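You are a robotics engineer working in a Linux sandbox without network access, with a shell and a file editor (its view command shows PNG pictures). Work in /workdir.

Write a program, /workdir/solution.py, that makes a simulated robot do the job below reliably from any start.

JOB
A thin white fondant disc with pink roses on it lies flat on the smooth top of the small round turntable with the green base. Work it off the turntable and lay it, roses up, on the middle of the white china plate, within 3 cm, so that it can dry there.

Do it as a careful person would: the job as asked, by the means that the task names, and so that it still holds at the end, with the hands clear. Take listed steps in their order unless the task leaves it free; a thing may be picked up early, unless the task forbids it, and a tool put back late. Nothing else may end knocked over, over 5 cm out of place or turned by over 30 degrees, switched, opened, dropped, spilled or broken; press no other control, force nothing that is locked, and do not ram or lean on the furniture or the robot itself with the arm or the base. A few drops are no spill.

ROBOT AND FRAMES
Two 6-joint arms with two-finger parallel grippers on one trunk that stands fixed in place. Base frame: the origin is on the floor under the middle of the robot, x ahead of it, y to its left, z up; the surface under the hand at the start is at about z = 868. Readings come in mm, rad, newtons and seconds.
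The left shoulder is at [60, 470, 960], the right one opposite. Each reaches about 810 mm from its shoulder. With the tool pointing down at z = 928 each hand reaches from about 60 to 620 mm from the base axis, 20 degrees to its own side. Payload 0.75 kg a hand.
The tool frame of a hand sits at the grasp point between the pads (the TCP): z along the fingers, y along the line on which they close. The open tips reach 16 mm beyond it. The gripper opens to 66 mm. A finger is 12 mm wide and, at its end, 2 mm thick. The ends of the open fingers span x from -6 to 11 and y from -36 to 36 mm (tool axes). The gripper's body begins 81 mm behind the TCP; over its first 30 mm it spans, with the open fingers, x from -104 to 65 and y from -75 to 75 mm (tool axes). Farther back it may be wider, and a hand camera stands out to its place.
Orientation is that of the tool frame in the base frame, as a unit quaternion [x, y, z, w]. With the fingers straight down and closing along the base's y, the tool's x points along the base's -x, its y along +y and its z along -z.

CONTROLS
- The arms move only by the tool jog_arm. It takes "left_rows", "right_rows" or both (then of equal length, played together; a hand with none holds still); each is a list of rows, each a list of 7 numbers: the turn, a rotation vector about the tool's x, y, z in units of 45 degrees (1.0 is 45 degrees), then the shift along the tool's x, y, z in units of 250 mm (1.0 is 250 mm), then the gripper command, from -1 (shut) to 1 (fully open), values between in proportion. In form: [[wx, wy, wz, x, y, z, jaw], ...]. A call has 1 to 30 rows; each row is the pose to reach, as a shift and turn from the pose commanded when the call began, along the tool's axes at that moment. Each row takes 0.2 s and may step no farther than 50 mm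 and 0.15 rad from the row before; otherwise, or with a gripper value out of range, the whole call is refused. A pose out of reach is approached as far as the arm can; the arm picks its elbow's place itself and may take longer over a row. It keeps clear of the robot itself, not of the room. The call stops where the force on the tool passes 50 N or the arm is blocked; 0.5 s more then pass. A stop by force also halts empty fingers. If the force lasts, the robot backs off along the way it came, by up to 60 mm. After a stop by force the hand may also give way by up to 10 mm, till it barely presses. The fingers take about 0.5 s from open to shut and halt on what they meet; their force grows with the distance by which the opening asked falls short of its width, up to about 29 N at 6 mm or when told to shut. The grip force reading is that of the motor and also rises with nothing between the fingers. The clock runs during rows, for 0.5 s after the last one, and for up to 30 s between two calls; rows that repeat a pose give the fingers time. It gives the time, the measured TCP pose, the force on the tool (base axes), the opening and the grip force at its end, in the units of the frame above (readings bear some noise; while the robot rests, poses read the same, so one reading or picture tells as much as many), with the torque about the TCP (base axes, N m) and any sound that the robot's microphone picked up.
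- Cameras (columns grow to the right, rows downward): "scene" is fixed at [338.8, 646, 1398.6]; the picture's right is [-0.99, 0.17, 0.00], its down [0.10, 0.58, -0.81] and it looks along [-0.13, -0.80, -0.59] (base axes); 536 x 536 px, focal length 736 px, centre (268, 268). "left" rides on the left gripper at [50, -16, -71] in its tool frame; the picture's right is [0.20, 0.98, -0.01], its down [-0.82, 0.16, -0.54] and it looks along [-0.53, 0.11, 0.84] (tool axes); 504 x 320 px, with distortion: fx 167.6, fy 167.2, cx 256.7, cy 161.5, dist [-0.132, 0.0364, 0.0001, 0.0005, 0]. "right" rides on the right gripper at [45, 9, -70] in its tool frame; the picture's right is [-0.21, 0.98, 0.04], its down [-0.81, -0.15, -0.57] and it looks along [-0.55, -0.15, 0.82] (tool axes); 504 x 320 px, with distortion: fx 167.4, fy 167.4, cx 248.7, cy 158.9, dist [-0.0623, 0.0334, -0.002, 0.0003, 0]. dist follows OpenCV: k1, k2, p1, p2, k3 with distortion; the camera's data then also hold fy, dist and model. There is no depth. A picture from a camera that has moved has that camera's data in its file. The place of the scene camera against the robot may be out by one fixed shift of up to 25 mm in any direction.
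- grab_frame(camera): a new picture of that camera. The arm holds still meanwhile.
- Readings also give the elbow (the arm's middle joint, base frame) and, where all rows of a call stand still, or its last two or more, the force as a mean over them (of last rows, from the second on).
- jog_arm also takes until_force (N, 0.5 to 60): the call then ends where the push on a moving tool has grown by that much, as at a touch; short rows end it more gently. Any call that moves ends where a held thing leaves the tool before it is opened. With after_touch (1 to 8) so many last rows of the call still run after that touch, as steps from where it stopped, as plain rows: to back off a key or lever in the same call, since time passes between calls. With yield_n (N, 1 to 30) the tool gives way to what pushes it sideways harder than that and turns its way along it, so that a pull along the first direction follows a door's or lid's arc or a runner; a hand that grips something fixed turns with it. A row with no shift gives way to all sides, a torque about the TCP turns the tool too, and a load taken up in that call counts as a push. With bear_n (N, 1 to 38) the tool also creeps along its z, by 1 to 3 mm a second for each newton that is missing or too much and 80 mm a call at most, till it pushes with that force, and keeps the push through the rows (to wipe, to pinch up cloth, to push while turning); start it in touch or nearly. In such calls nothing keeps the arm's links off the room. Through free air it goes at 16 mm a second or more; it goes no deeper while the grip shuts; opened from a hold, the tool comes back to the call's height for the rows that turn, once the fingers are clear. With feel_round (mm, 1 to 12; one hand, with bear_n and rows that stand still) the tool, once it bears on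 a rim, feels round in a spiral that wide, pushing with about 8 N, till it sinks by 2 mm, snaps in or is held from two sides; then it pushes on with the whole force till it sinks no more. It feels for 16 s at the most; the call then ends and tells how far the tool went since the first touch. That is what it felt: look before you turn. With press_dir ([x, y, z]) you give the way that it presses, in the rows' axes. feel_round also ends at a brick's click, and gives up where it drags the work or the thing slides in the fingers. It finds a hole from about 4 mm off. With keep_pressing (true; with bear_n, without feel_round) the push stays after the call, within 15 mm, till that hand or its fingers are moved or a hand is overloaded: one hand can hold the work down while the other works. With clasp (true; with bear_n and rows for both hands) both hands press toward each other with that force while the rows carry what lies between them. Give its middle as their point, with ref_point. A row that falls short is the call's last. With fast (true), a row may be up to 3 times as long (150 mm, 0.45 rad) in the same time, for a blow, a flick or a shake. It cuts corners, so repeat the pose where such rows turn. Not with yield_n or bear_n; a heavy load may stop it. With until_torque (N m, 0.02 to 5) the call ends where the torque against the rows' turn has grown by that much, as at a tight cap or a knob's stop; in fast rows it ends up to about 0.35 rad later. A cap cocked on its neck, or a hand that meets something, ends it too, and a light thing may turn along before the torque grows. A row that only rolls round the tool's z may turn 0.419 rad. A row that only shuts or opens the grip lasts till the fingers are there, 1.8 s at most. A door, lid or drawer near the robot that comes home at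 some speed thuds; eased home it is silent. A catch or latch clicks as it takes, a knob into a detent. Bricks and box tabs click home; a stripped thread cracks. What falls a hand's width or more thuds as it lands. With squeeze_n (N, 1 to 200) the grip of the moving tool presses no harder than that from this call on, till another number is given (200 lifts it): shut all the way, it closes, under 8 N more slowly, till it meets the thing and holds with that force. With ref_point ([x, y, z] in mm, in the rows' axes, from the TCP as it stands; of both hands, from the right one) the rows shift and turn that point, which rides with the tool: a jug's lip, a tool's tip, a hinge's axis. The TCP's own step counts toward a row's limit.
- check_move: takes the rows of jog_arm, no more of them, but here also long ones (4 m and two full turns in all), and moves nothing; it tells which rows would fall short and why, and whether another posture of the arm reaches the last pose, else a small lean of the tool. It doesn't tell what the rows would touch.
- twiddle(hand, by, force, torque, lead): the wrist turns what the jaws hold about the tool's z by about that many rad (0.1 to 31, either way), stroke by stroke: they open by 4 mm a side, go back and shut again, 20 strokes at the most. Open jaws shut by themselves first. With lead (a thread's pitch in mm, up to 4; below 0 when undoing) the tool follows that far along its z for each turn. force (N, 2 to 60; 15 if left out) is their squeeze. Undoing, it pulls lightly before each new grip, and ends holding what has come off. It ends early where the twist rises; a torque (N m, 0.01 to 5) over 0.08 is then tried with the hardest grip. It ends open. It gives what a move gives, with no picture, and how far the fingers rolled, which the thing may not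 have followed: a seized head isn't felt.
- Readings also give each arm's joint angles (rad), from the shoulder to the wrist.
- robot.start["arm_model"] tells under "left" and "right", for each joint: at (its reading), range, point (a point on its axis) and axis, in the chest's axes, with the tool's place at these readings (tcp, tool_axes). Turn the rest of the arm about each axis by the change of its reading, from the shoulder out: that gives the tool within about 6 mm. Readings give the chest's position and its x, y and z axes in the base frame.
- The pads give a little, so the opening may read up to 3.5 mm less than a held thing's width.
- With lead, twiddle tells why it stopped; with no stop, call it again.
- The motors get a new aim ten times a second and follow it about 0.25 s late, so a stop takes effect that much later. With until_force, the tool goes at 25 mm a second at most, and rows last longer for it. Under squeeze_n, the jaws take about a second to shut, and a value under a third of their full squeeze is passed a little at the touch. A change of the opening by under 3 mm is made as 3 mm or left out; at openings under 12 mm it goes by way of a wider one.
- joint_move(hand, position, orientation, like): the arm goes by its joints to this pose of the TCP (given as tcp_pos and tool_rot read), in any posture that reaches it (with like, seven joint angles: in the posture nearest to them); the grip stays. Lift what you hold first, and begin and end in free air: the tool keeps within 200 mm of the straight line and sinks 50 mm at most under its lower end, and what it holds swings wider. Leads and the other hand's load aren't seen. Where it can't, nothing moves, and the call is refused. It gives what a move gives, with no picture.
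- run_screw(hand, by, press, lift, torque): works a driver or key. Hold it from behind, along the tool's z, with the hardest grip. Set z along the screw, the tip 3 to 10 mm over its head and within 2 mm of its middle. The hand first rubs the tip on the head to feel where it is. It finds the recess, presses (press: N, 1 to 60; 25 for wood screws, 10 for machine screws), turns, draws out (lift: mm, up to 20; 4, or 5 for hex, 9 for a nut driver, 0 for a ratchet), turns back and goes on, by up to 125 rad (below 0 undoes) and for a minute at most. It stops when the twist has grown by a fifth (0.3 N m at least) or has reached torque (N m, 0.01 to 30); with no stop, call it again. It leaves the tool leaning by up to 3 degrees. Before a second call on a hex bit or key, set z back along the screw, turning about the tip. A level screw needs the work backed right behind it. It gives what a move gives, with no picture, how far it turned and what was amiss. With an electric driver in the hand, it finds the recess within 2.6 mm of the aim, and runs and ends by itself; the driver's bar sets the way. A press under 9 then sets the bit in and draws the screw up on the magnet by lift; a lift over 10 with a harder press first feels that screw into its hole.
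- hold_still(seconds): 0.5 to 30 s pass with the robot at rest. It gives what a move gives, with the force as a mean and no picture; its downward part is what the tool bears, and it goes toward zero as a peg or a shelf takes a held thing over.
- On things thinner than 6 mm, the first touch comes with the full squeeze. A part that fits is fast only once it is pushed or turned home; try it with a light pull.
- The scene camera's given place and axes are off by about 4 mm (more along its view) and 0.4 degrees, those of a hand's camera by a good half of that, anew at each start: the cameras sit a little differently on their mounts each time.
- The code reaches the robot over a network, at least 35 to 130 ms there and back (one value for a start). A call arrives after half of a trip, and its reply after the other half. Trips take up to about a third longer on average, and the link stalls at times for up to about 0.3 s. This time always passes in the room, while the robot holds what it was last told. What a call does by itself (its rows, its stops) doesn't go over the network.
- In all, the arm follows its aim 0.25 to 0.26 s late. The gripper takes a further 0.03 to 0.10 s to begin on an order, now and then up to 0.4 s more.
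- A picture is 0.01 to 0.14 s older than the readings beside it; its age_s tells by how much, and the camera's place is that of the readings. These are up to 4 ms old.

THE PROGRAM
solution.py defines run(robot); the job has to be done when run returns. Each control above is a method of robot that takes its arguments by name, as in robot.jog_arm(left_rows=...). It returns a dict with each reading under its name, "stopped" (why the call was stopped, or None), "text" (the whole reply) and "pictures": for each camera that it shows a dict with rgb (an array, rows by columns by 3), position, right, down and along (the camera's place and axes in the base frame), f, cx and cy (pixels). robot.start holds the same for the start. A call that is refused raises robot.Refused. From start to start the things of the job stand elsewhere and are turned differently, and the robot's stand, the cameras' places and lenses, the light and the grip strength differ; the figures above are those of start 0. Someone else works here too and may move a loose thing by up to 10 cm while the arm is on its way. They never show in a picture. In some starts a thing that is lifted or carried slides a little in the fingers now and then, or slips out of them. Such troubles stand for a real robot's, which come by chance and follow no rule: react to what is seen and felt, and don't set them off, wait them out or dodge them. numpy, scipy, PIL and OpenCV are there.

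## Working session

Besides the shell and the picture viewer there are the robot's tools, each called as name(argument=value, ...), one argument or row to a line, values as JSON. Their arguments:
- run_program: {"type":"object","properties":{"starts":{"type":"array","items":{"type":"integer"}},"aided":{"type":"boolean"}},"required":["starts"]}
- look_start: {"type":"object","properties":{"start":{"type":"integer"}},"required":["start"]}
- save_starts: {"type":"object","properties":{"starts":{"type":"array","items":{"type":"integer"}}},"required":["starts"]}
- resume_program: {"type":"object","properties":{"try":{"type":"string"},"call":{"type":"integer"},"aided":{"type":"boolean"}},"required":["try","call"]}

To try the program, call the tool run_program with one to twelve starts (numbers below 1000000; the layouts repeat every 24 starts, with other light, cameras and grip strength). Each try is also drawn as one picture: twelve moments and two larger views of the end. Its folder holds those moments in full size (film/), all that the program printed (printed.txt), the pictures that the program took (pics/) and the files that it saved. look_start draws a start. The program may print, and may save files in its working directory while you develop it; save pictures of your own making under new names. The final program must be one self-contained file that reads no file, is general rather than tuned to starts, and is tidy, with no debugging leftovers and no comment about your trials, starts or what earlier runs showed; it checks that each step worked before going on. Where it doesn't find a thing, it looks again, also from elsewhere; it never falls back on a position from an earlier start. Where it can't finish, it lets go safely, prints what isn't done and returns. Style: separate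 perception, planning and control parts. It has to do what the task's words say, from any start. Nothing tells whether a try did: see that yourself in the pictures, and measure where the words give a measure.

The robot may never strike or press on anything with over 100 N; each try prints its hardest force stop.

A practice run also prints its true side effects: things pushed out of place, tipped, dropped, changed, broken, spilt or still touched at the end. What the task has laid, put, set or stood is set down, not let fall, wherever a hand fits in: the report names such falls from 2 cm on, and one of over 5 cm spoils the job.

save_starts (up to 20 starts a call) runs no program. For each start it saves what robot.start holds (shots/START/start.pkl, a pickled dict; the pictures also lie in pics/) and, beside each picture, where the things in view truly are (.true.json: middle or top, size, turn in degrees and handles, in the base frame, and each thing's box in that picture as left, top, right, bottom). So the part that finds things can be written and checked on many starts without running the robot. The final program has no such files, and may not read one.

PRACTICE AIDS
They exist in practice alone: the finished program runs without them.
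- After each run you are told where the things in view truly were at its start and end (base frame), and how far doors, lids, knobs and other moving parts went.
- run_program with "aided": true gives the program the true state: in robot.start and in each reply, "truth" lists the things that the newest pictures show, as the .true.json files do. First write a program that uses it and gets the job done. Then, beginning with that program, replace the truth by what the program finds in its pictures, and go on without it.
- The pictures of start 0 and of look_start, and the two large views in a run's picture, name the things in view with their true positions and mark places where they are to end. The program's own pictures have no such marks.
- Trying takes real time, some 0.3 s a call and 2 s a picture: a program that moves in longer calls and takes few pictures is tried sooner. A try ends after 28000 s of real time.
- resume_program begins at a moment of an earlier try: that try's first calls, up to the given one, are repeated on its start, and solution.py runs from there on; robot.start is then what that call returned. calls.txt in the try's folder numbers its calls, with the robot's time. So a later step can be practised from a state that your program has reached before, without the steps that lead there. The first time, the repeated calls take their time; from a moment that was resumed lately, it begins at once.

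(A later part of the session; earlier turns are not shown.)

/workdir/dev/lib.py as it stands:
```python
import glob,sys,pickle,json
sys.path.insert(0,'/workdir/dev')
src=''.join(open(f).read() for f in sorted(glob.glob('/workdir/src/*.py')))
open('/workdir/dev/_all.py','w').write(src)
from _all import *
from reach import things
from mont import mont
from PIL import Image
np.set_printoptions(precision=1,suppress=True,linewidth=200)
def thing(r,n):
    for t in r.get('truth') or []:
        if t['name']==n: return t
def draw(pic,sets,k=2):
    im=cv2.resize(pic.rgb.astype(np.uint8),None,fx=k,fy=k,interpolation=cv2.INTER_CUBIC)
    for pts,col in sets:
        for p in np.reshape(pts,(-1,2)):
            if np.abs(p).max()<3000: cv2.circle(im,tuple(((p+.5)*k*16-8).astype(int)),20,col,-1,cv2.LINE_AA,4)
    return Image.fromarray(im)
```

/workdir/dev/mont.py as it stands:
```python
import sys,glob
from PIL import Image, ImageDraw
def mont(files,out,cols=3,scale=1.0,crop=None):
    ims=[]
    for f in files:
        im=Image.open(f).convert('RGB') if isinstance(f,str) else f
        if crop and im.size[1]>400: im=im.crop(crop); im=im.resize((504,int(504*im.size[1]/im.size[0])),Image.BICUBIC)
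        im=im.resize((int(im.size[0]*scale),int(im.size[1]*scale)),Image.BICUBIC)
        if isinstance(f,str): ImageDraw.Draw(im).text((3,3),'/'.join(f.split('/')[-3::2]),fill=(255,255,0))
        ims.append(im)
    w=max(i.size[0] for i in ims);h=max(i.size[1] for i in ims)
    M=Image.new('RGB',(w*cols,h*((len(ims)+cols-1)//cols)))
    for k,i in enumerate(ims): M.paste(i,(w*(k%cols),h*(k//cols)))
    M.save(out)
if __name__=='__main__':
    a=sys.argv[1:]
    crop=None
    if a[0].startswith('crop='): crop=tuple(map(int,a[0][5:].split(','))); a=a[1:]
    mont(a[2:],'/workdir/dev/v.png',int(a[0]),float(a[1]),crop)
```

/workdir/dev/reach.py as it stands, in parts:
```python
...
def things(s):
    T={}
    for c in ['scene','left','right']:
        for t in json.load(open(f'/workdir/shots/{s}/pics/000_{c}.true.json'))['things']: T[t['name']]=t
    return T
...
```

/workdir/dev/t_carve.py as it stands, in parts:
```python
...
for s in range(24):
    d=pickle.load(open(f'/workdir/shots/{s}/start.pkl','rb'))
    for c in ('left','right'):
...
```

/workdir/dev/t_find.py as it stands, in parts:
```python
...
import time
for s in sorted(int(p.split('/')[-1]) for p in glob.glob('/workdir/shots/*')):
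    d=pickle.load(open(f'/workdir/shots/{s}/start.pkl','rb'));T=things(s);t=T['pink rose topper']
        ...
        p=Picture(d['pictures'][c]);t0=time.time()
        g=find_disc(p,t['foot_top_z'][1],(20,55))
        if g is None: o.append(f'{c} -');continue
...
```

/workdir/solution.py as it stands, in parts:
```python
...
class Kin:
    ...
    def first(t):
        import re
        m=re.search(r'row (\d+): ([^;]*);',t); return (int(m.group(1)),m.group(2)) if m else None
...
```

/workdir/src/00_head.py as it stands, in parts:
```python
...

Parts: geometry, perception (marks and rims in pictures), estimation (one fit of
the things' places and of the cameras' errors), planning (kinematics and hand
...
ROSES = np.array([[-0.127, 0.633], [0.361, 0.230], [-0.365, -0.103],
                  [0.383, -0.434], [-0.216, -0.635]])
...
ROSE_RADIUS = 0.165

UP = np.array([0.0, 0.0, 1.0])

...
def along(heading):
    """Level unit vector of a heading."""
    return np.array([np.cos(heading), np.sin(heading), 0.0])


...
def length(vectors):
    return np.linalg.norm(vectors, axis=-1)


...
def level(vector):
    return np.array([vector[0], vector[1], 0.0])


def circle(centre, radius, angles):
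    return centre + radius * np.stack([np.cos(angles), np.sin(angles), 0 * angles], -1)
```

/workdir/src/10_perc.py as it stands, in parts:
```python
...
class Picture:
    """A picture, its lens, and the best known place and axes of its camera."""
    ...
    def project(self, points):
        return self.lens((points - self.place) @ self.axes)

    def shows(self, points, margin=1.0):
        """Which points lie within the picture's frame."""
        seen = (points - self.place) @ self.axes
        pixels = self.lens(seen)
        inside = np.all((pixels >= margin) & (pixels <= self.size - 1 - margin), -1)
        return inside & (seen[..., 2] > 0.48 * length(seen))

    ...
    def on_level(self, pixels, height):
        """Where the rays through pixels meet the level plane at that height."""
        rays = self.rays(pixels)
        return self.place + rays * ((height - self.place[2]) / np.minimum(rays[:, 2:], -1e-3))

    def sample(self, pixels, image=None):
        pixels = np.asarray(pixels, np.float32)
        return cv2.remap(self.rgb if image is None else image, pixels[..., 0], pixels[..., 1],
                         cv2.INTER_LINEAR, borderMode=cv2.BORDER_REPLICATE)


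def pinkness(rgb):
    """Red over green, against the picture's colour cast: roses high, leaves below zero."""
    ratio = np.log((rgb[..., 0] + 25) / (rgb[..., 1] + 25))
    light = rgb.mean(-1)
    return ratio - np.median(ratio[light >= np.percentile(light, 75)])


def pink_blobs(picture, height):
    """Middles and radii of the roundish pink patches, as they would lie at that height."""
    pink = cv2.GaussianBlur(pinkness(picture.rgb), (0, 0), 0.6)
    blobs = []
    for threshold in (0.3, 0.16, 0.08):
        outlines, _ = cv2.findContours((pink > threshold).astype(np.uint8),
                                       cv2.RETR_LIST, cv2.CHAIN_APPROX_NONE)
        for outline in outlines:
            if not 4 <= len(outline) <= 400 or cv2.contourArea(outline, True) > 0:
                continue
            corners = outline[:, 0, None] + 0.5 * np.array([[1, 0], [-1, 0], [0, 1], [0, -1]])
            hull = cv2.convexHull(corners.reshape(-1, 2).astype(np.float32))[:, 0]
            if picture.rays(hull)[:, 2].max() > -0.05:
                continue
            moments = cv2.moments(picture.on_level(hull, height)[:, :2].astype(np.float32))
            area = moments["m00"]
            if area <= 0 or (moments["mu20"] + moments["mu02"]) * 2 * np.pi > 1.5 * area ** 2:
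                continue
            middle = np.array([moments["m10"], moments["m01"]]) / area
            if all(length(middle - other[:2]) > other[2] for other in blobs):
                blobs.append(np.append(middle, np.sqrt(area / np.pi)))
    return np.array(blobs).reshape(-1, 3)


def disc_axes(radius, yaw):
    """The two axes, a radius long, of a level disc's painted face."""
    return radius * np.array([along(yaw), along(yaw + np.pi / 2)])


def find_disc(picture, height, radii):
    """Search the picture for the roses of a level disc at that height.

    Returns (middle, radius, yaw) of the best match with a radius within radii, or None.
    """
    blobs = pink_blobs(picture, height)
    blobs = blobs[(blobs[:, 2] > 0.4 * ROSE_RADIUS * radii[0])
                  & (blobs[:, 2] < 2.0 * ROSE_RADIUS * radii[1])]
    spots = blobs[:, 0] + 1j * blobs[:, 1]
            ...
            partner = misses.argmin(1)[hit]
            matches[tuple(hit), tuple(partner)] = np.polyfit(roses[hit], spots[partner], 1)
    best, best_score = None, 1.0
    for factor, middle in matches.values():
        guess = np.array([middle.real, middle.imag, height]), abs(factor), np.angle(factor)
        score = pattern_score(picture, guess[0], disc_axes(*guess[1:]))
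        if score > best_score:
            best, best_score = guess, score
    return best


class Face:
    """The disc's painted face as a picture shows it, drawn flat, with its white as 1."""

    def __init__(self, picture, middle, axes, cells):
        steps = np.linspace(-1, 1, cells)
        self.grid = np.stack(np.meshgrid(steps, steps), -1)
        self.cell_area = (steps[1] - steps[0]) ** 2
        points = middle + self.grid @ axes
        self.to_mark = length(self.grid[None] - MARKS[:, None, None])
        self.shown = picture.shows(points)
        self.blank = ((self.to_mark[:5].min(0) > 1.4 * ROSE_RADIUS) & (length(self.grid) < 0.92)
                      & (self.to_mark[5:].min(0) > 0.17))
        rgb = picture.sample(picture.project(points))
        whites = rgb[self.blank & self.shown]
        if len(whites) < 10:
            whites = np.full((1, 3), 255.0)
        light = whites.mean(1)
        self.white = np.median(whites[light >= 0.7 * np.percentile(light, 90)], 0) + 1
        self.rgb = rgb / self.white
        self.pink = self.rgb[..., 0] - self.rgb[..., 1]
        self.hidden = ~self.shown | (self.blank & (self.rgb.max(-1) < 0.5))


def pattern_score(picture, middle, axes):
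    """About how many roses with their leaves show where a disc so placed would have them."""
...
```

run_program(
  starts=[3],
  aided=true,
)

```text
start 3: the program ran to its end; ended at 8 s after 42 calls; force stops 0; side effects: none; picture: runs/006_start3/film.png
truly, at the start (base frame, mm): pink rose topper middle [374.0, -92.0, 811.0], turned -38.0 degrees; side plate middle [334.0, 138.0, 775.0], turned -3.0 degrees; turntable plate middle [383.0, -69.0, 804.0], turned to -0.0 degrees (shut 0.0, open 360.0); icing turntable middle [383.0, -69.0, 783.0], turned -94.0 degrees; green liner brush middle [565.0, -190.0, 770.0], turned 179.0 degrees; orange wash brush middle [567.0, -233.0, 770.0], turned 175.0 degrees; part-painted topper middle [571.0, 167.0, 768.0], turned -124.0 degrees; pink dusting brush middle [570.0, -276.0, 770.0], turned 171.0 degrees; gold dust pan middle [696.0, -34.0, 773.0], turned -41.0 degrees; paint palette middle [655.0, 233.0, 773.0], turned -109.0 degrees; cupcake middle [514.0, -450.0, 795.0]
truly, at the end (base frame, mm): pink rose topper middle [374.0, -92.0, 811.0], turned -38.0 degrees; side plate middle [334.0, 138.0, 775.0], turned -3.0 degrees; turntable plate middle [383.0, -69.0, 804.0], turned to -0.0 degrees (shut 0.0, open 360.0); icing turntable middle [383.0, -69.0, 783.0], turned -94.0 degrees; green liner brush middle [565.0, -190.0, 770.0], turned 179.0 degrees; washing-up liquid middle [427.0, 547.0, 866.0], turned -133.0 degrees; orange wash brush middle [567.0, -233.0, 770.0], turned 175.0 degrees; pink dusting brush middle [570.0, -276.0, 770.0], turned 171.0 degrees; part-painted topper middle [571.0, 167.0, 768.0], turned -124.0 degrees; gold dust pan middle [696.0, -34.0, 773.0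], turned -41.0 degrees; cupcake middle [514.0, -450.0, 795.0]
truly, parts that move: turntable plate turns from 0 (shut) to 360 (open) degrees: -0 at the start, -0 to -0 on the way, -0 at the end
```

```bash
cd /workdir; sed 's/array//; s/right hand would fall short//' runs/006_start3/out.txt | cut -c1-130
```

```text
back hd0 pt20 z780 (([ 335., -100.,  780.]), (3, "the arm would meet the robot's body")) : row 3, 4, 5, 6, 7, 8, 9, 10, 11, 12, 13
back hd0 pt20 z810 (([ 330., -100.,  810.]), (4, "the arm would meet the robot's body")) : row 4, 5, 6, 7, 8, 9, 10, 11, 12, 13, 1
back hd0 pt20 z840 (([ 285., -100.,  840.]), (13, "the arm would meet the robot's body")) : row 13, 14, 15, 16, 17, 18, 19, 20, 21
back hd0 pt30 z780 (([ 330., -100.,  780.]), (4, "the arm would meet the robot's body")) : row 4, 5, 6, 7, 8, 9, 10, 11, 12, 13, 1
back hd0 pt30 z810 (([ 290., -100.,  810.]), (12, "the arm would meet the robot's body")) : row 12, 13, 14, 15, 16, 17, 18, 19, 20
back hd0 pt30 z840 (([ 295., -100.,  840.]), (11, "the arm would meet the robot's body")) : row 11, 12, 13, 14, 15, 16, 17, 18, 19
back hd0 pt40 z780 (([ 295., -100.,  780.]), (11, "the arm would meet the robot's body")) : row 11, 12, 13, 14, 15, 16, 17, 18, 19
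back hd0 pt40 z810 (([ 295., -100.,  810.]), (11, "the arm would meet the robot's body")) : row 11, 12, 13, 14, 15, 16, 17, 18, 19
back hd0 pt40 z840 (([ 250., -100.,  840.]), (20, "the arm would meet the robot's body")) : row 20, 21, 22, 23, 24, 25, 26, 27, 28
back hd30 pt20 z780 (([ 335., -100.,  780.]), (3, "the arm would meet the robot's body")) : row 3, 4, 5, 6, 7, 8, 9, 10, 11, 12, 1
back hd30 pt20 z810 (([ 320., -100.,  810.]), (6, "the arm would meet the robot's body")) : row 6, 7, 8, 9, 10, 11, 12, 13, 14, 15
back hd30 pt20 z840 (([ 280., -100.,  840.]), (14, "the arm would meet the robot's body")) : row 14, 15, 16, 17, 18, 19, 20, 21, 2
back hd30 pt30 z780 (([ 325., -100.,  780.]), (5, "the arm would meet the robot's body")) : row 5, 6, 7, 8, 9, 10, 11, 12, 13, 14,
back hd30 pt30 z810 (([ 285., -100.,  810.]), (13, "the arm would meet the robot's body")) : row 13, 14, 15, 16, 17, 18, 19, 20, 2
back hd30 pt30 z840 (([ 285., -100.,  840.]), (13, "the arm would meet the robot's body")) : row 13, 14, 15, 16, 17, 18, 19, 20, 2
back hd30 pt40 z780 (([ 300., -100.,  780.]), (10, "the arm would meet the robot's body")) : row 10, 11, 12, 13, 14, 15, 16, 17, 1
back hd30 pt40 z810 (([ 285., -100.,  810.]), (13, "the arm would meet the robot's body")) : row 13, 14, 15, 16, 17, 18, 19, 20, 2
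back hd30 pt40 z840 (([ 250., -100.,  840.]), (20, "the arm would meet the robot's body")) : row 20, 21, 22, 23, 24, 25, 26, 27, 2
back hd60 pt20 z780 (([ 335., -100.,  780.]), (1, 'joint 4 at its end (1 is at the shoulder)')) : row 1, 2, 3, 4, 5, 6, 7, 8, 9, 1
back hd60 pt20 z810 (([ 335., -100.,  810.]), (1, 'joint 4 at its end (1 is at the shoulder)')) : row 1, 2, 3, 4, 5, 6, 7, 8, 9, 1
back hd60 pt20 z840 (([ 335., -100.,  840.]), (1, 'joint 4 at its end (1 is at the shoulder)')) : row 1, 2, 3, 4, 5, 6, 7, 8, 9, 1
back hd60 pt30 z780 (([ 335., -100.,  780.]), (1, "the arm can't take that pose from this posture")) : row 1, 2, 3, 4, 5, 6, 7, 8,
back hd60 pt30 z810 (([ 335., -100.,  810.]), (1, "the arm can't take that pose from this posture")) : row 1, 2, 3, 4, 5, 6, 7, 8,
back hd60 pt30 z840 (([ 335., -100.,  840.]), (1, "the arm can't take that pose from this posture")) : row 1, 2, 3, 4, 5, 6, 7, 8,
back hd60 pt40 z780 (([ 335., -100.,  780.]), (3, 'joint 6 at its end (1 is at the shoulder)')) : row 3, 4, 5, 6, 7, 8, 9, 10, 11,
back hd60 pt40 z810 (([ 335., -100.,  810.]), (3, 'joint 6 at its end (1 is at the shoulder)')) : row 3, 4, 5, 6, 7, 8, 9, 10, 11,
back hd60 pt40 z840 (([ 335., -100.,  840.]), (3, 'joint 6 at its end (1 is at the shoulder)')) : row 3, 4, 5, 6, 7, 8, 9, 10, 11,
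downback760 (([ 225., -200.,  760.]), (8, "the arm would meet the robot's body")) : row 8, 9, 10, 11, 12, 13, 14, 15, 16, 17, 18, 
downback810 (([ 185., -200.,  810.]), (16, "the arm would meet the robot's body")) : row 16, 17, 18, 19, 20, 21, 22, 23, 24, 25, 2
down (([ 130., -200.,  845.]), (18, "the arm would meet the robot's body")) : row 18, 19, 20, 21, 22, 23, 24, 25, 26, 27, 28, 29, 
pole y-100 None every row is in reach
pole y-60 None every row is in reach
pole y-30 None every row is in reach
pole y0 None every row is in reach
pole y40 None every row is in reach
own y-300 z900 None every row is in reach
own y-300 z1000 None every row is in reach
own y-350 z900 None every row is in reach
own y-350 z1000 None every row is in reach
own y-400 z900 (([ 246.3, -400. ,  900. ]), (22, "the arm would meet the robot's body")) : row 22, 23, 24, 25, 26, 27, 28, 29, 30 
own y-400 z1000 None every row is in reach
```

```bash
cd /workdir; python3 - <<'E'
s=open('src/00_head.py').read()
s=s.replace('''UP = np.array''','''DISC_RADIUS = 34.0                 # about; each size is measured anew
DISC_THICKNESS = 4.4
TOP_RADIUS = 80.0                  # the turntable's top
TOP_WALL = 8.0                     # height of its rim
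TOP_RINGS = (0.308, 0.564, 0.82)   # its guide rings, in its radii
PLATE_RADIUS = 100.0
PLATE_BELOW_TOP = 29.0             # the plate's rim under the turntable's top
PLATE_DEPTH = 13.0                 # its floor under its rim
PLATE_HEIGHT = 20.0                # its rim over the table

TIP_REACH = 16.0                   # fingertips beyond the TCP
TIP_HALF_WIDTH = 6.0
FULL_GAP = 66.0
DECK_FRONT, DECK_TOP = 170.0, 833.0   # the deck on which the arms stand

UP = np.array''')
open('src/00_head.py','w').write(s)
s=open('src/10_perc.py').read()
a=s.index('def pink_blobs');b=s.index('def disc_axes')
s=s[:a]+'''def pink_blobs(picture, height, radii):
    """Middles of the roundish pink patches on white, as they would lie at that height.

    Only patches whose radius would be within radii count; the pinkest come first.
    """
    pink = cv2.GaussianBlur(pinkness(picture.rgb), (0, 0), 0.6)
    ring = circle(np.zeros(3), 1.0, np.linspace(0, 2 * np.pi, 12, endpoint=False))
    blobs = []
    for threshold in (0.3, 0.16, 0.08):
        outlines, _ = cv2.findContours((pink > threshold).astype(np.uint8),
                                       cv2.RETR_LIST, cv2.CHAIN_APPROX_NONE)
        for outline in outlines:
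            if not 4 <= len(outline) <= 400 or cv2.contourArea(outline, True) > 0:
                continue
            corners = outline[:, 0, None] + 0.5 * np.array([[1, 0], [-1, 0], [0, 1], [0, -1]])
            hull = cv2.convexHull(corners.reshape(-1, 2).astype(np.float32))[:, 0]
            moments = cv2.moments(picture.on_level(hull, height)[:, :2].astype(np.float32))
            area = moments["m00"]
            radius = np.sqrt(area / np.pi)
            if (not radii[0] < radius < radii[1]
                    or (moments["mu20"] + moments["mu02"]) * 2 * np.pi > 1.5 * area ** 2):
                continue
            middle = np.array([moments["m10"] / area, moments["m01"] / area, height])
            if any(length(middle - other) < reach for _, other, reach in blobs):
                continue
            pixels = picture.project(middle + radius * np.array([0.5 * ring, 1.6 * ring]))
            inner, outer = np.median(picture.sample(pixels, pink), 1)
            inner_green, outer_green = np.median(picture.sample(pixels)[..., 1], 1)
            if inner - outer > 0.08 and outer_green > max(1.08 * inner_green, 35):
                blobs.append((inner - outer, middle, radius))
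    blobs.sort(key=lambda blob: -blob[0])
    return np.reshape([middle for _, middle, _ in blobs[:25]], (-1, 3))


'''+s[b:]
a=s.index('def find_disc');b=s.index('class Face')
s=s[:a]+'''def find_disc(picture, height, radii, near=None, within=np.inf, least_score=2.7):
    """Search the picture for the roses of a level disc whose face is at that height.

    Returns (middle, radius, yaw) of the best match with a radius within radii, or None.
    """
    blobs = pink_blobs(picture, height, ROSE_RADIUS * np.array([0.45 * radii[0], 2 * radii[1]]))
    spots = blobs[:, 0] + 1j * blobs[:, 1]
    roses = ROSES[:, 0] + 1j * ROSES[:, 1]
    matches = set()
    for a, b in itertools.combinations(range(len(spots)), 2):
        if abs(spots[a] - spots[b]) > 1.4 * radii[1]:
            continue
        for i, j in itertools.permutations(range(len(roses)), 2):
            factor = (spots[a] - spots[b]) / (roses[i] - roses[j])
            if radii[0] <= abs(factor) <= radii[1]:
                misses = np.abs((spots[a] + factor * (roses - roses[i]))[:, None] - spots)
                hit = np.flatnonzero(misses.min(1) < 0.17 * abs(factor))
                matches.add((tuple(hit), tuple(misses.argmin(1)[hit])))
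    best, best_score = None, least_score
    for hit, partners in sorted(matches, key=lambda match: (-len(match[0]), match[1]))[:60]:
        factor, middle = np.polyfit(roses[list(hit)], spots[list(partners)], 1)
        middle = np.array([middle.real, middle.imag, height])
        if near is not None and length(level(middle - near)) > within:
            continue
        score = pattern_score(picture, middle, disc_axes(abs(factor), np.angle(factor)))
        score = min(score, len(hit) + 0.6)
        if score > best_score:
            best, best_score = (middle, abs(factor), np.angle(factor)), score
    return best


'''+s[b:]
s+='''def find_round(picture, near, within, radii, wall=0.0, avoid=None):
    """Search for a plain, light, round thing with its rim at the height of near.

    Its middle lies within that distance of near, and off the circle avoid, (middle, radius).
    wall is the height of a rim whose lower edge is the outline on the camera's side.
    Returns (middle, radius) or None.
    """
    cell = 2.5
    half = int((within + radii[1] + 20) / cell)
    steps = cell * np.arange(-half, half + 1)
    points = near + np.stack([*np.meshgrid(steps, steps), np.zeros((len(steps),) * 2)], -1)
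    shown = picture.shows(points, margin=2)
    flat = np.log(cv2.GaussianBlur(picture.sample(picture.project(points)), (0, 0), 0.9) + 10)
    light = flat.mean(-1)
    if shown.sum() < 100:
        return None
    lit = shown & (light > np.percentile(light[shown], 90) - 0.9)
    slopes = np.stack(np.gradient(flat, axis=(1, 0)), -1) * shown[..., None, None]
    steepness = np.sqrt((slopes ** 2).sum(-1).mean(-1))
    plain = (lit & (steepness < 0.012)).astype(np.float32)
    angles = np.linspace(0, 2 * np.pi, 48, endpoint=False)
    edges = []
    for angle in angles[:24]:
        across = np.sqrt(((slopes @ along(angle)[:2]) ** 2).mean(-1))
        edges.append((across / (across + 0.02) * (across / (steepness + 1e-9)) ** 8)
                     .astype(np.float32))
    span = int(within / cell)
    middles = points[half - span:half + span + 1, half - span:half + span + 1]
    to_camera = level(picture.place - near) / (picture.place[2] - near[2])

    def shifted(image, offset):
        column, row = half + np.clip(np.rint(offset[:2] / cell).astype(int), span - half, half - span)
        return image[row - span:row + span + 1, column - span:column + span + 1]

    best, best_score = None, 0.25
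    for radius in np.arange(radii[0], radii[1] + 1e-6, 2.0):
        rim = inside = 0
        for k, way in enumerate(circle(np.zeros(3), 1.0, angles)):
            rim = rim + shifted(edges[k % 24], way * (radius + wall * max(0, way @ to_camera)))
            inside = inside + shifted(plain, way * radius * (0.2, 0.44, 0.69)[k % 3])
        score = rim / len(angles) * np.minimum(1, 0.15 + inside / len(angles))
        score[length(middles - near) > within] = 0
        if avoid is not None:
            score[length((middles - avoid[0])[..., :2]) < 0.85 * (avoid[1] + radius)] = 0
        if score.max() > best_score:
            best_score = score.max()
            best = middles[np.unravel_index(score.argmax(), score.shape)], radius
    return best


'''
open('src/10_perc.py','w').write(s)
E
cd dev; cat > t_round.py <<'E'
from lib import *
import time,_all,inspect
src=inspect.getsource(find_round).replace('    return best\n','    return best,best_score\n'); exec(src,_all.__dict__)
for s in sorted(int(p.split('/')[-1]) for p in glob.glob('/workdir/shots/*')):
    d=pickle.load(open(f'/workdir/shots/{s}/start.pkl','rb'));T=things(s);t=T['pink rose topper']
    p=Picture(d['pictures']['scene']);t0=time.time()
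    g=find_disc(p,t['foot_top_z'][1],(20,55));t1=time.time()
    a,sa=_all.find_round(p,g[0]-4*UP,75,(1.9*g[1],2.9*g[1]),8);t2=time.time()
    b,sb=_all.find_round(p,a[0]-29*UP,480,(2.6*g[1],3.4*g[1]),2,a)
    t3=time.time()
    c,sc=_all.find_round(p,a[0]-29*UP,480,(2.6*g[1],3.4*g[1]),2,(b[0],-50))
    tt=T.get('turntable plate',{'centre':[443,349,0]})
    print(s,(g[0]-t['centre'])[:2],(a[0]-tt['centre'])[:2],'%.0f %.2f'%(a[1],sa),(b[0]-T['side plate']['centre'])[:2],'%.0f/%.0f %.2f next %.2f'%(b[1],T['side plate']['size'][0]/2,sb,sc),'%.1f %.1f %.1f'%(t1-t0,t2-t1,t3-t2))
E
python3 t_round.py
```

```text
0 [ 2.5 21.2] [ 2.  23.2] 79 0.70 [ 2.5 11.7] 103/107 0.86 next 0.43 0.1 0.1 0.6
1 [15.2  1.2] [14.2  0.7] 88 0.73 [16.2 -3.8] 103/106 0.78 next 0.71 0.1 0.1 0.6
2 [14.2 -3. ] [12.2 -4. ] 74 0.73 [14.2 -7.5] 92/94 0.75 next 0.65 0.1 0.0 0.5
3 [ 8.2 -0.3] [6.7 1.7] 70 0.64 [5.7 2.2] 92/94 0.82 next 0.41 0.1 0.0 0.5
4 [-1.9  8.7] [-4.9  8.7] 77 0.56 [-0.4  2.7] 104/108 0.89 next 0.34 0.1 0.1 0.6
5 [-2.5  2.3] [-4.   1.8] 80 0.68 [-2.5 -1.2] 102/104 0.63 next 0.51 0.1 0.1 0.5
6 [-8.8 -5.3] [-9.8 -3.8] 76 0.39 [ -7.8 -13.3] 100/104 0.78 next 0.45 0.1 0.1 0.6
7 [19.1  7.5] [18.1  8.5] 76 0.64 [19.6  6.5] 92/94 0.59 next 0.70 0.1 0.0 0.5
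8 [7.9 8.4] [ 8.9 12.4] 83 0.57 [8.4 2.4] 101/106 0.75 next 0.61 0.1 0.1 0.6
9 [-7.3 -3.3] [-7.3 -3.3] 80 0.51 [-9.3 -7.8] 105/107 0.69 next 0.35 0.1 0.1 0.6
10 [-16.8  15. ] [-17.3  16. ] 76 0.50 [-15.8  11. ] 102/107 0.81 next 0.34 0.1 0.1 0.6
11 [-4.9 -8. ] [-8.4 -6.5] 76 0.56 [-9.4 -8.5] 94/94 0.72 next 0.62 0.1 0.0 0.5
12 [9.2 0.1] [8.2 2.1] 75 0.66 [ 6.7 -4.9] 87/92 0.69 next 0.64 0.1 0.0 0.5
13 [ 7.5 -7.2] [ 6.  -6.7] 73 0.64 [ 3.  -9.2] 91/92 0.80 next 0.56 0.1 0.0 0.5
14 [  4.2 -15.8] [  4.7 -14.8] 79 0.64 [  5.2 -23.3] 98/104 0.75 next 0.40 0.1 0.1 0.5
15 [3.7 8. ] [4.2 9.5] 69 0.59 [2.2 4.5] 94/96 0.54 next 0.34 0.1 0.0 0.5
16 [-0.4  6.1] [-1.4 10.1] 81 0.75 [1.6 1.6] 93/97 0.87 next 0.64 0.1 0.0 0.5
17 [ 10.7 -11.7] [ 13.2 -10.2] 79 0.40 [ 11.7 -14.2] 93/95 0.78 next 0.43 0.1 0.1 0.5
18 [-6.8 -1.3] [-6.3 -0.3] 87 0.52 [-4.8 -0.3] 107/108 0.64 next 0.57 0.1 0.1 0.6
19 [ 10.7 -17.4] [ 11.2 -14.9] 75 0.34 [  9.2 -26.4] 90/94 0.77 next 0.54 0.1 0.0 0.5
20 [ 0.4 -1.6] [-1.6 -1.1] 69 0.55 [-3.1 -7.1] 91/94 0.82 next 0.44 0.1 0.0 0.5
21 [-0.4 -0.2] [-0.4 -0.2] 81 0.58 [-2.4 -3.2] 93/96 0.55 next 0.59 0.1 0.0 0.5
22 [ 0.4 17.2] [ 0.4 18.7] 71 0.39 [ 1.9 13.7] 89/93 0.79 next 0.38 0.1 0.0 0.5
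23 [ 2.8 -5. ] [ 2.8 -3. ] 85 0.61 [ 4.3 -8. ] 102/106 0.77 next 0.65 0.1 0.1 0.6
```

```bash
cd /workdir && ls . src dev runs && cat src/00_head.py && cat src/10_perc.py
```

```text
.:
dev
pics
runs
shots
solution.py
src
start0

dev:
M.npy
_all.py
base.py
cam.py
h0.png
kin.py
lib.py
m0.png
m1.png
mont.py
reach.py
summ.py
t_carve.py
t_err.py
t_find.py
t_hand.py
t_pnp.py
t_prof.py
t_round.py
tmpl.py
track.py
v.png

runs:
003_start0
004_start0
004_start11
004_start14
004_start3
004_start5
004_start8
005_start0
005_start24
006_start3

src:
00_head.py
10_perc.py
"""Move a fondant disc from an icing turntable to the middle of a china plate.

The fingertips rake the disc until it stands out over the turntable's rim. The hand
then takes it by its faces, carries it low to the plate and lets it down far edge first.

Parts: geometry, perception (marks and rims in pictures), estimation (one fit of
the things' places and of the cameras' errors), planning (kinematics and hand
poses), control (slack-compensated arm moves) and the job's steps.
Units: mm, rad, N; places are in the base frame unless said otherwise.
"""
import itertools

import cv2
import numpy as np
from scipy import ndimage
from scipy.spatial.transform import Rotation

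# ---------------------------------------------------------------------------
# What the things and the hand look like
# ---------------------------------------------------------------------------

# Middles of the painted roses and of their leaves, in disc radii, seen from above.
ROSES = np.array([[-0.127, 0.633], [0.361, 0.230], [-0.365, -0.103],
                  [0.383, -0.434], [-0.216, -0.635]])
LEAVES = np.array([[-0.335, 0.503], [0.165, 0.383], [-0.222, -0.303],
                   [0.508, -0.213], [0.035, -0.639]])
MARKS = np.vstack([ROSES, LEAVES])
ROSE_RADIUS = 0.165

DISC_RADIUS = 34.0                 # about; each size is measured anew
DISC_THICKNESS = 4.4
TOP_RADIUS = 80.0                  # the turntable's top
TOP_WALL = 8.0                     # height of its rim
TOP_RINGS = (0.308, 0.564, 0.82)   # its guide rings, in its radii
PLATE_RADIUS = 100.0
PLATE_BELOW_TOP = 29.0             # the plate's rim under the turntable's top
PLATE_DEPTH = 13.0                 # its floor under its rim
PLATE_HEIGHT = 20.0                # its rim over the table

TIP_REACH = 16.0                   # fingertips beyond the TCP
TIP_HALF_WIDTH = 6.0
FULL_GAP = 66.0
DECK_FRONT, DECK_TOP = 170.0, 833.0   # the deck on which the arms stand

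UP = np.array([0.0, 0.0, 1.0])


# ---------------------------------------------------------------------------
# Geometry
# ---------------------------------------------------------------------------

def turn(vector):
    """Rotation matrix of a rotation vector."""
    x, y, z = vector
    angle = np.sqrt(x * x + y * y + z * z)
    if angle < 1e-12:
        return np.eye(3)
    k = np.array([[0, -z, y], [z, 0, -x], [-y, x, 0]]) / angle
    return np.eye(3) + np.sin(angle) * k + (1 - np.cos(angle)) * (k @ k)


def turn_vector(matrix):
    return Rotation.from_matrix(matrix).as_rotvec()


def along(heading):
    """Level unit vector of a heading."""
    return np.array([np.cos(heading), np.sin(heading), 0.0])


def heading_of(vector):
    return float(np.arctan2(vector[1], vector[0]))


def wrapped(angle):
    return (angle + np.pi) % (2 * np.pi) - np.pi


def length(vectors):
    return np.linalg.norm(vectors, axis=-1)


def unit(vectors):
    return vectors / np.maximum(length(vectors), 1e-9)[..., None]


def level(vector):
    return np.array([vector[0], vector[1], 0.0])


def circle(centre, radius, angles):
    return centre + radius * np.stack([np.cos(angles), np.sin(angles), 0 * angles], -1)


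# ---------------------------------------------------------------------------
# Perception
# ---------------------------------------------------------------------------

class Picture:
    """A picture, its lens, and the best known place and axes of its camera."""

    def __init__(self, data):
        self.rgb = np.asarray(data["rgb"], np.float32)
        self.place = np.array(data["position"], float)
        self.axes = Rotation.from_matrix(
            np.column_stack([data["right"], data["down"], data["along"]])).as_matrix()
        self.focal = np.array([data["f"], data.get("fy") or data["f"]], float)
        self.middle = np.array([data["cx"], data["cy"]], float)
        dist = data.get("dist")
        self.dist = np.zeros(5) if dist is None else np.array(dist, float)
        self.size = np.array(self.rgb.shape[1::-1])

    def lens(self, points):
        """Pixels of points given in the camera's axes."""
        depth = np.maximum(points[..., 2], 0.2 * length(points))
        x, y = points[..., 0] / depth, points[..., 1] / depth
        k1, k2, p1, p2, k3 = self.dist
        r2 = x * x + y * y
        gain = 1 + r2 * (k1 + r2 * (k2 + r2 * k3))
        return np.stack([x * gain + 2 * p1 * x * y + p2 * (r2 + 2 * x * x),
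                         y * gain + p1 * (r2 + 2 * y * y) + 2 * p2 * x * y],
                        -1) * self.focal + self.middle

    def project(self, points):
        return self.lens((points - self.place) @ self.axes)

    def shows(self, points, margin=1.0):
        """Which points lie within the picture's frame."""
        seen = (points - self.place) @ self.axes
        pixels = self.lens(seen)
        inside = np.all((pixels >= margin) & (pixels <= self.size - 1 - margin), -1)
        return inside & (seen[..., 2] > 0.48 * length(seen))

    def rays(self, pixels):
        matrix = np.array([[self.focal[0], 0, self.middle[0]],
                           [0, self.focal[1], self.middle[1]], [0, 0, 1]])
        flat = cv2.undistortPointsIter(np.array(pixels, float).reshape(-1, 1, 2), matrix,
                                       self.dist, None, None, (3, 40, 1e-6)).reshape(-1, 2)
        return unit(np.column_stack([flat, np.ones(len(flat))])) @ self.axes.T

    def on_level(self, pixels, height):
        """Where the rays through pixels meet the level plane at that height."""
        rays = self.rays(pixels)
        return self.place + rays * ((height - self.place[2]) / np.minimum(rays[:, 2:], -1e-3))

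    def sample(self, pixels, image=None):
        pixels = np.asarray(pixels, np.float32)
        return cv2.remap(self.rgb if image is None else image, pixels[..., 0], pixels[..., 1],
                         cv2.INTER_LINEAR, borderMode=cv2.BORDER_REPLICATE)


def pinkness(rgb):
    """Red over green, against the picture's colour cast: roses high, leaves below zero."""
    ratio = np.log((rgb[..., 0] + 25) / (rgb[..., 1] + 25))
    light = rgb.mean(-1)
    return ratio - np.median(ratio[light >= np.percentile(light, 75)])


def pink_blobs(picture, height, radii):
    """Middles of the roundish pink patches on white, as they would lie at that height.

    Only patches whose radius would be within radii count; the pinkest come first.
    """
    pink = cv2.GaussianBlur(pinkness(picture.rgb), (0, 0), 0.6)
    ring = circle(np.zeros(3), 1.0, np.linspace(0, 2 * np.pi, 12, endpoint=False))
    blobs = []
    for threshold in (0.3, 0.16, 0.08):
        outlines, _ = cv2.findContours((pink > threshold).astype(np.uint8),
                                       cv2.RETR_LIST, cv2.CHAIN_APPROX_NONE)
        for outline in outlines:
            if not 4 <= len(outline) <= 400 or cv2.contourArea(outline, True) > 0:
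                continue
            corners = outline[:, 0, None] + 0.5 * np.array([[1, 0], [-1, 0], [0, 1], [0, -1]])
            hull = cv2.convexHull(corners.reshape(-1, 2).astype(np.float32))[:, 0]
            moments = cv2.moments(picture.on_level(hull, height)[:, :2].astype(np.float32))
            area = moments["m00"]
            radius = np.sqrt(area / np.pi)
            if (not radii[0] < radius < radii[1]
                    or (moments["mu20"] + moments["mu02"]) * 2 * np.pi > 1.5 * area ** 2):
                continue
            middle = np.array([moments["m10"] / area, moments["m01"] / area, height])
            if any(length(middle - other) < reach for _, other, reach in blobs):
                continue
            pixels = picture.project(middle + radius * np.array([0.5 * ring, 1.6 * ring]))
            inner, outer = np.median(picture.sample(pixels, pink), 1)
            inner_green, outer_green = np.median(picture.sample(pixels)[..., 1], 1)
            if inner - outer > 0.08 and outer_green > max(1.08 * inner_green, 35):
                blobs.append((inner - outer, middle, radius))
    blobs.sort(key=lambda blob: -blob[0])
    return np.reshape([middle for _, middle, _ in blobs[:25]], (-1, 3))


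def disc_axes(radius, yaw):
    """The two axes, a radius long, of a level disc's painted face."""
    return radius * np.array([along(yaw), along(yaw + np.pi / 2)])


def find_disc(picture, height, radii, near=None, within=np.inf, least_score=2.7):
    """Search the picture for the roses of a level disc whose face is at that height.

    Returns (middle, radius, yaw) of the best match with a radius within radii, or None.
    """
    blobs = pink_blobs(picture, height, ROSE_RADIUS * np.array([0.45 * radii[0], 2 * radii[1]]))
    spots = blobs[:, 0] + 1j * blobs[:, 1]
    roses = ROSES[:, 0] + 1j * ROSES[:, 1]
    matches = set()
    for a, b in itertools.combinations(range(len(spots)), 2):
        if abs(spots[a] - spots[b]) > 1.4 * radii[1]:
            continue
        for i, j in itertools.permutations(range(len(roses)), 2):
            factor = (spots[a] - spots[b]) / (roses[i] - roses[j])
            if radii[0] <= abs(factor) <= radii[1]:
                misses = np.abs((spots[a] + factor * (roses - roses[i]))[:, None] - spots)
                hit = np.flatnonzero(misses.min(1) < 0.17 * abs(factor))
                matches.add((tuple(hit), tuple(misses.argmin(1)[hit])))
    best, best_score = None, least_score
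    for hit, partners in sorted(matches, key=lambda match: (-len(match[0]), match[1]))[:60]:
        factor, middle = np.polyfit(roses[list(hit)], spots[list(partners)], 1)
        middle = np.array([middle.real, middle.imag, height])
        if near is not None and length(level(middle - near)) > within:
            continue
        score = pattern_score(picture, middle, disc_axes(abs(factor), np.angle(factor)))
        score = min(score, len(hit) + 0.6)
        if score > best_score:
            best, best_score = (middle, abs(factor), np.angle(factor)), score
    return best


class Face:
    """The disc's painted face as a picture shows it, drawn flat, with its white as 1."""

    def __init__(self, picture, middle, axes, cells):
        steps = np.linspace(-1, 1, cells)
        self.grid = np.stack(np.meshgrid(steps, steps), -1)
        self.cell_area = (steps[1] - steps[0]) ** 2
        points = middle + self.grid @ axes
        self.to_mark = length(self.grid[None] - MARKS[:, None, None])
        self.shown = picture.shows(points)
        self.blank = ((self.to_mark[:5].min(0) > 1.4 * ROSE_RADIUS) & (length(self.grid) < 0.92)
                      & (self.to_mark[5:].min(0) > 0.17))
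        rgb = picture.sample(picture.project(points))
        whites = rgb[self.blank & self.shown]
        if len(whites) < 10:
            whites = np.full((1, 3), 255.0)
        light = whites.mean(1)
        self.white = np.median(whites[light >= 0.7 * np.percentile(light, 90)], 0) + 1
        self.rgb = rgb / self.white
        self.pink = self.rgb[..., 0] - self.rgb[..., 1]
        self.hidden = ~self.shown | (self.blank & (self.rgb.max(-1) < 0.5))


def pattern_score(picture, middle, axes):
    """About how many roses with their leaves show where a disc so placed would have them."""
    face = Face(picture, middle, axes, 40)
    clear = ~ndimage.binary_dilation(face.hidden, iterations=3)
    if (clear & face.blank).sum() < 60 or face.white.mean() < 35:
        return 0.0
    score = -25 * np.abs(face.pink[clear & face.blank]).mean()
    for rose, leaf in zip(face.to_mark[:5] < 0.8 * ROSE_RADIUS, face.to_mark[5:] < 0.09):
        if clear[rose].mean() < 0.6 or face.rgb[rose][:, 0].mean() < 0.4:
            continue
        score += 0.6 * np.clip((face.pink[rose].mean() - 0.06) / 0.06, -2, 1)
        if clear[leaf].all():
            score += 0.5 * np.clip((0.85 - face.rgb[leaf][:, 0].min()) / 0.12, -1, 1)
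    return score


def measure_marks(picture, middle, axes):
    """Numbers and pixels of the roses and leaves that show whole, near where they are expected."""
    face = Face(picture, middle, axes, 130)
    numbers, places = [], []
    for number, distance in enumerate(face.to_mark):
        is_rose = number < len(ROSES)
        reach, area = (0.28, np.pi * ROSE_RADIUS ** 2) if is_rose else (0.18, 0.015)
        outline = picture.project(middle + (MARKS[number] + [[0, 0], [0.1, 0], [0, 0.1]]) @ axes)
        sharpness = np.linalg.svd(outline[1:] - outline[0], compute_uv=False)[1]
        strength = face.pink if is_rose else 1 - face.rgb[..., 0] - 3 * np.maximum(face.pink - 0.1, 0)
        peak = np.percentile(strength[distance < 0.5 * reach], 75 if is_rose else 85)
        if peak < (0.08 if is_rose else 0.25) or sharpness < (0.6 if is_rose else 2.5):
            continue
        labels, count = ndimage.label((strength > 0.5 * peak) & (distance < reach))
        patch = labels == 1 + np.argmax(np.bincount(labels.ravel(), minlength=count + 1)[1:])
        if face.hidden[ndimage.binary_dilation(patch, iterations=3)].any():
            continue
        moments = cv2.moments(cv2.convexHull(face.grid[patch].astype(np.float32)))
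        if not 0.65 * area < moments["m00"] < 2.0 * area:
            continue
        numbers.append(number)
        places.append([moments["m10"] / moments["m00"], moments["m01"] / moments["m00"]])
    return np.array(numbers, int), picture.project(middle + np.reshape(places, (-1, 2)) @ axes)


def measure_rim(picture, centre, radius, angles, window, line=False):
    """Look across a circle's image, within window pixels, for a step in colour or a dark line.

    Returns the angles at which one shows, its pixels there, and the outward normals.
    """
    points = circle(centre, radius, angles)
    shown = picture.shows(points, margin=window + 3)
    angles, pixels = angles[shown], picture.project(points[shown])
    if not len(angles):
        return angles, pixels, pixels
    tangents = unit(picture.project(circle(centre, radius, angles + 0.01)) - pixels)
    normals = np.column_stack([-tangents[:, 1], tangents[:, 0]])
    offsets = np.arange(-window - 3, window + 3.01, 0.25)
    profiles = picture.sample(pixels[:, None] + offsets[:, None] * normals[:, None])
    light = profiles.mean(-1)
    white = np.percentile(light[:, :8].mean(1), 80) + 1
    if line:
        response = ndimage.gaussian_filter1d(light - light.mean(1, keepdims=True), 4, axis=1, order=2) * 16
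        floor = 0.006 * white
    else:
        response = length(ndimage.gaussian_filter1d(profiles, 3, axis=1, order=1)) * 4 / np.sqrt(3)
        floor = 0.02 * white
    response = response[:, 12:-12]
    best = response.argmax(1)
    good = ((response.max(1) > floor) & (best > 0) & (best < response.shape[1] - 1)
            & (light.min(1) > (0.6 if line else 0.2) * white) & (light[:, :8].mean(1) > 0.6 * white))
    found = pixels + offsets[12 + best][:, None] * normals
    return angles[good], found[good], normals[good]


def find_round(picture, near, within, radii, wall=0.0, avoid=None):
    """Search for a plain, light, round thing with its rim at the height of near.

    Its middle lies within that distance of near, and off the circle avoid, (middle, radius).
    wall is the height of a rim whose lower edge is the outline on the camera's side.
    Returns (middle, radius) or None.
    """
    cell = 2.5
    half = int((within + radii[1] + 20) / cell)
    steps = cell * np.arange(-half, half + 1)
    points = near + np.stack([*np.meshgrid(steps, steps), np.zeros((len(steps),) * 2)], -1)
    shown = picture.shows(points, margin=2)
    flat = np.log(cv2.GaussianBlur(picture.sample(picture.project(points)), (0, 0), 0.9) + 10)
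    light = flat.mean(-1)
    if shown.sum() < 100:
        return None
    lit = shown & (light > np.percentile(light[shown], 90) - 0.9)
    slopes = np.stack(np.gradient(flat, axis=(1, 0)), -1) * shown[..., None, None]
    steepness = np.sqrt((slopes ** 2).sum(-1).mean(-1))
    plain = (lit & (steepness < 0.012)).astype(np.float32)
    angles = np.linspace(0, 2 * np.pi, 48, endpoint=False)
    edges = []
    for angle in angles[:24]:
        across = np.sqrt(((slopes @ along(angle)[:2]) ** 2).mean(-1))
        edges.append((across / (across + 0.02) * (across / (steepness + 1e-9)) ** 8)
                     .astype(np.float32))
    span = int(within / cell)
    middles = points[half - span:half + span + 1, half - span:half + span + 1]
    to_camera = level(picture.place - near) / (picture.place[2] - near[2])

    def shifted(image, offset):
        column, row = half + np.clip(np.rint(offset[:2] / cell).astype(int), span - half, half - span)
        return image[row - span:row + span + 1, column - span:column + span + 1]

    best, best_score = None, 0.25
    for radius in np.arange(radii[0], radii[1] + 1e-6, 2.0):
        rim = inside = 0
        for k, way in enumerate(circle(np.zeros(3), 1.0, angles)):
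            rim = rim + shifted(edges[k % 24], way * (radius + wall * max(0, way @ to_camera)))
            inside = inside + shifted(plain, way * radius * (0.2, 0.44, 0.69)[k % 3])
        score = rim / len(angles) * np.minimum(1, 0.15 + inside / len(angles))
        score[length(middles - near) > within] = 0
        if avoid is not None:
            score[length((middles - avoid[0])[..., :2]) < 0.85 * (avoid[1] + radius)] = 0
        if score.max() > best_score:
            best_score = score.max()
            best = middles[np.unravel_index(score.argmax(), score.shape)], radius
    return best
```

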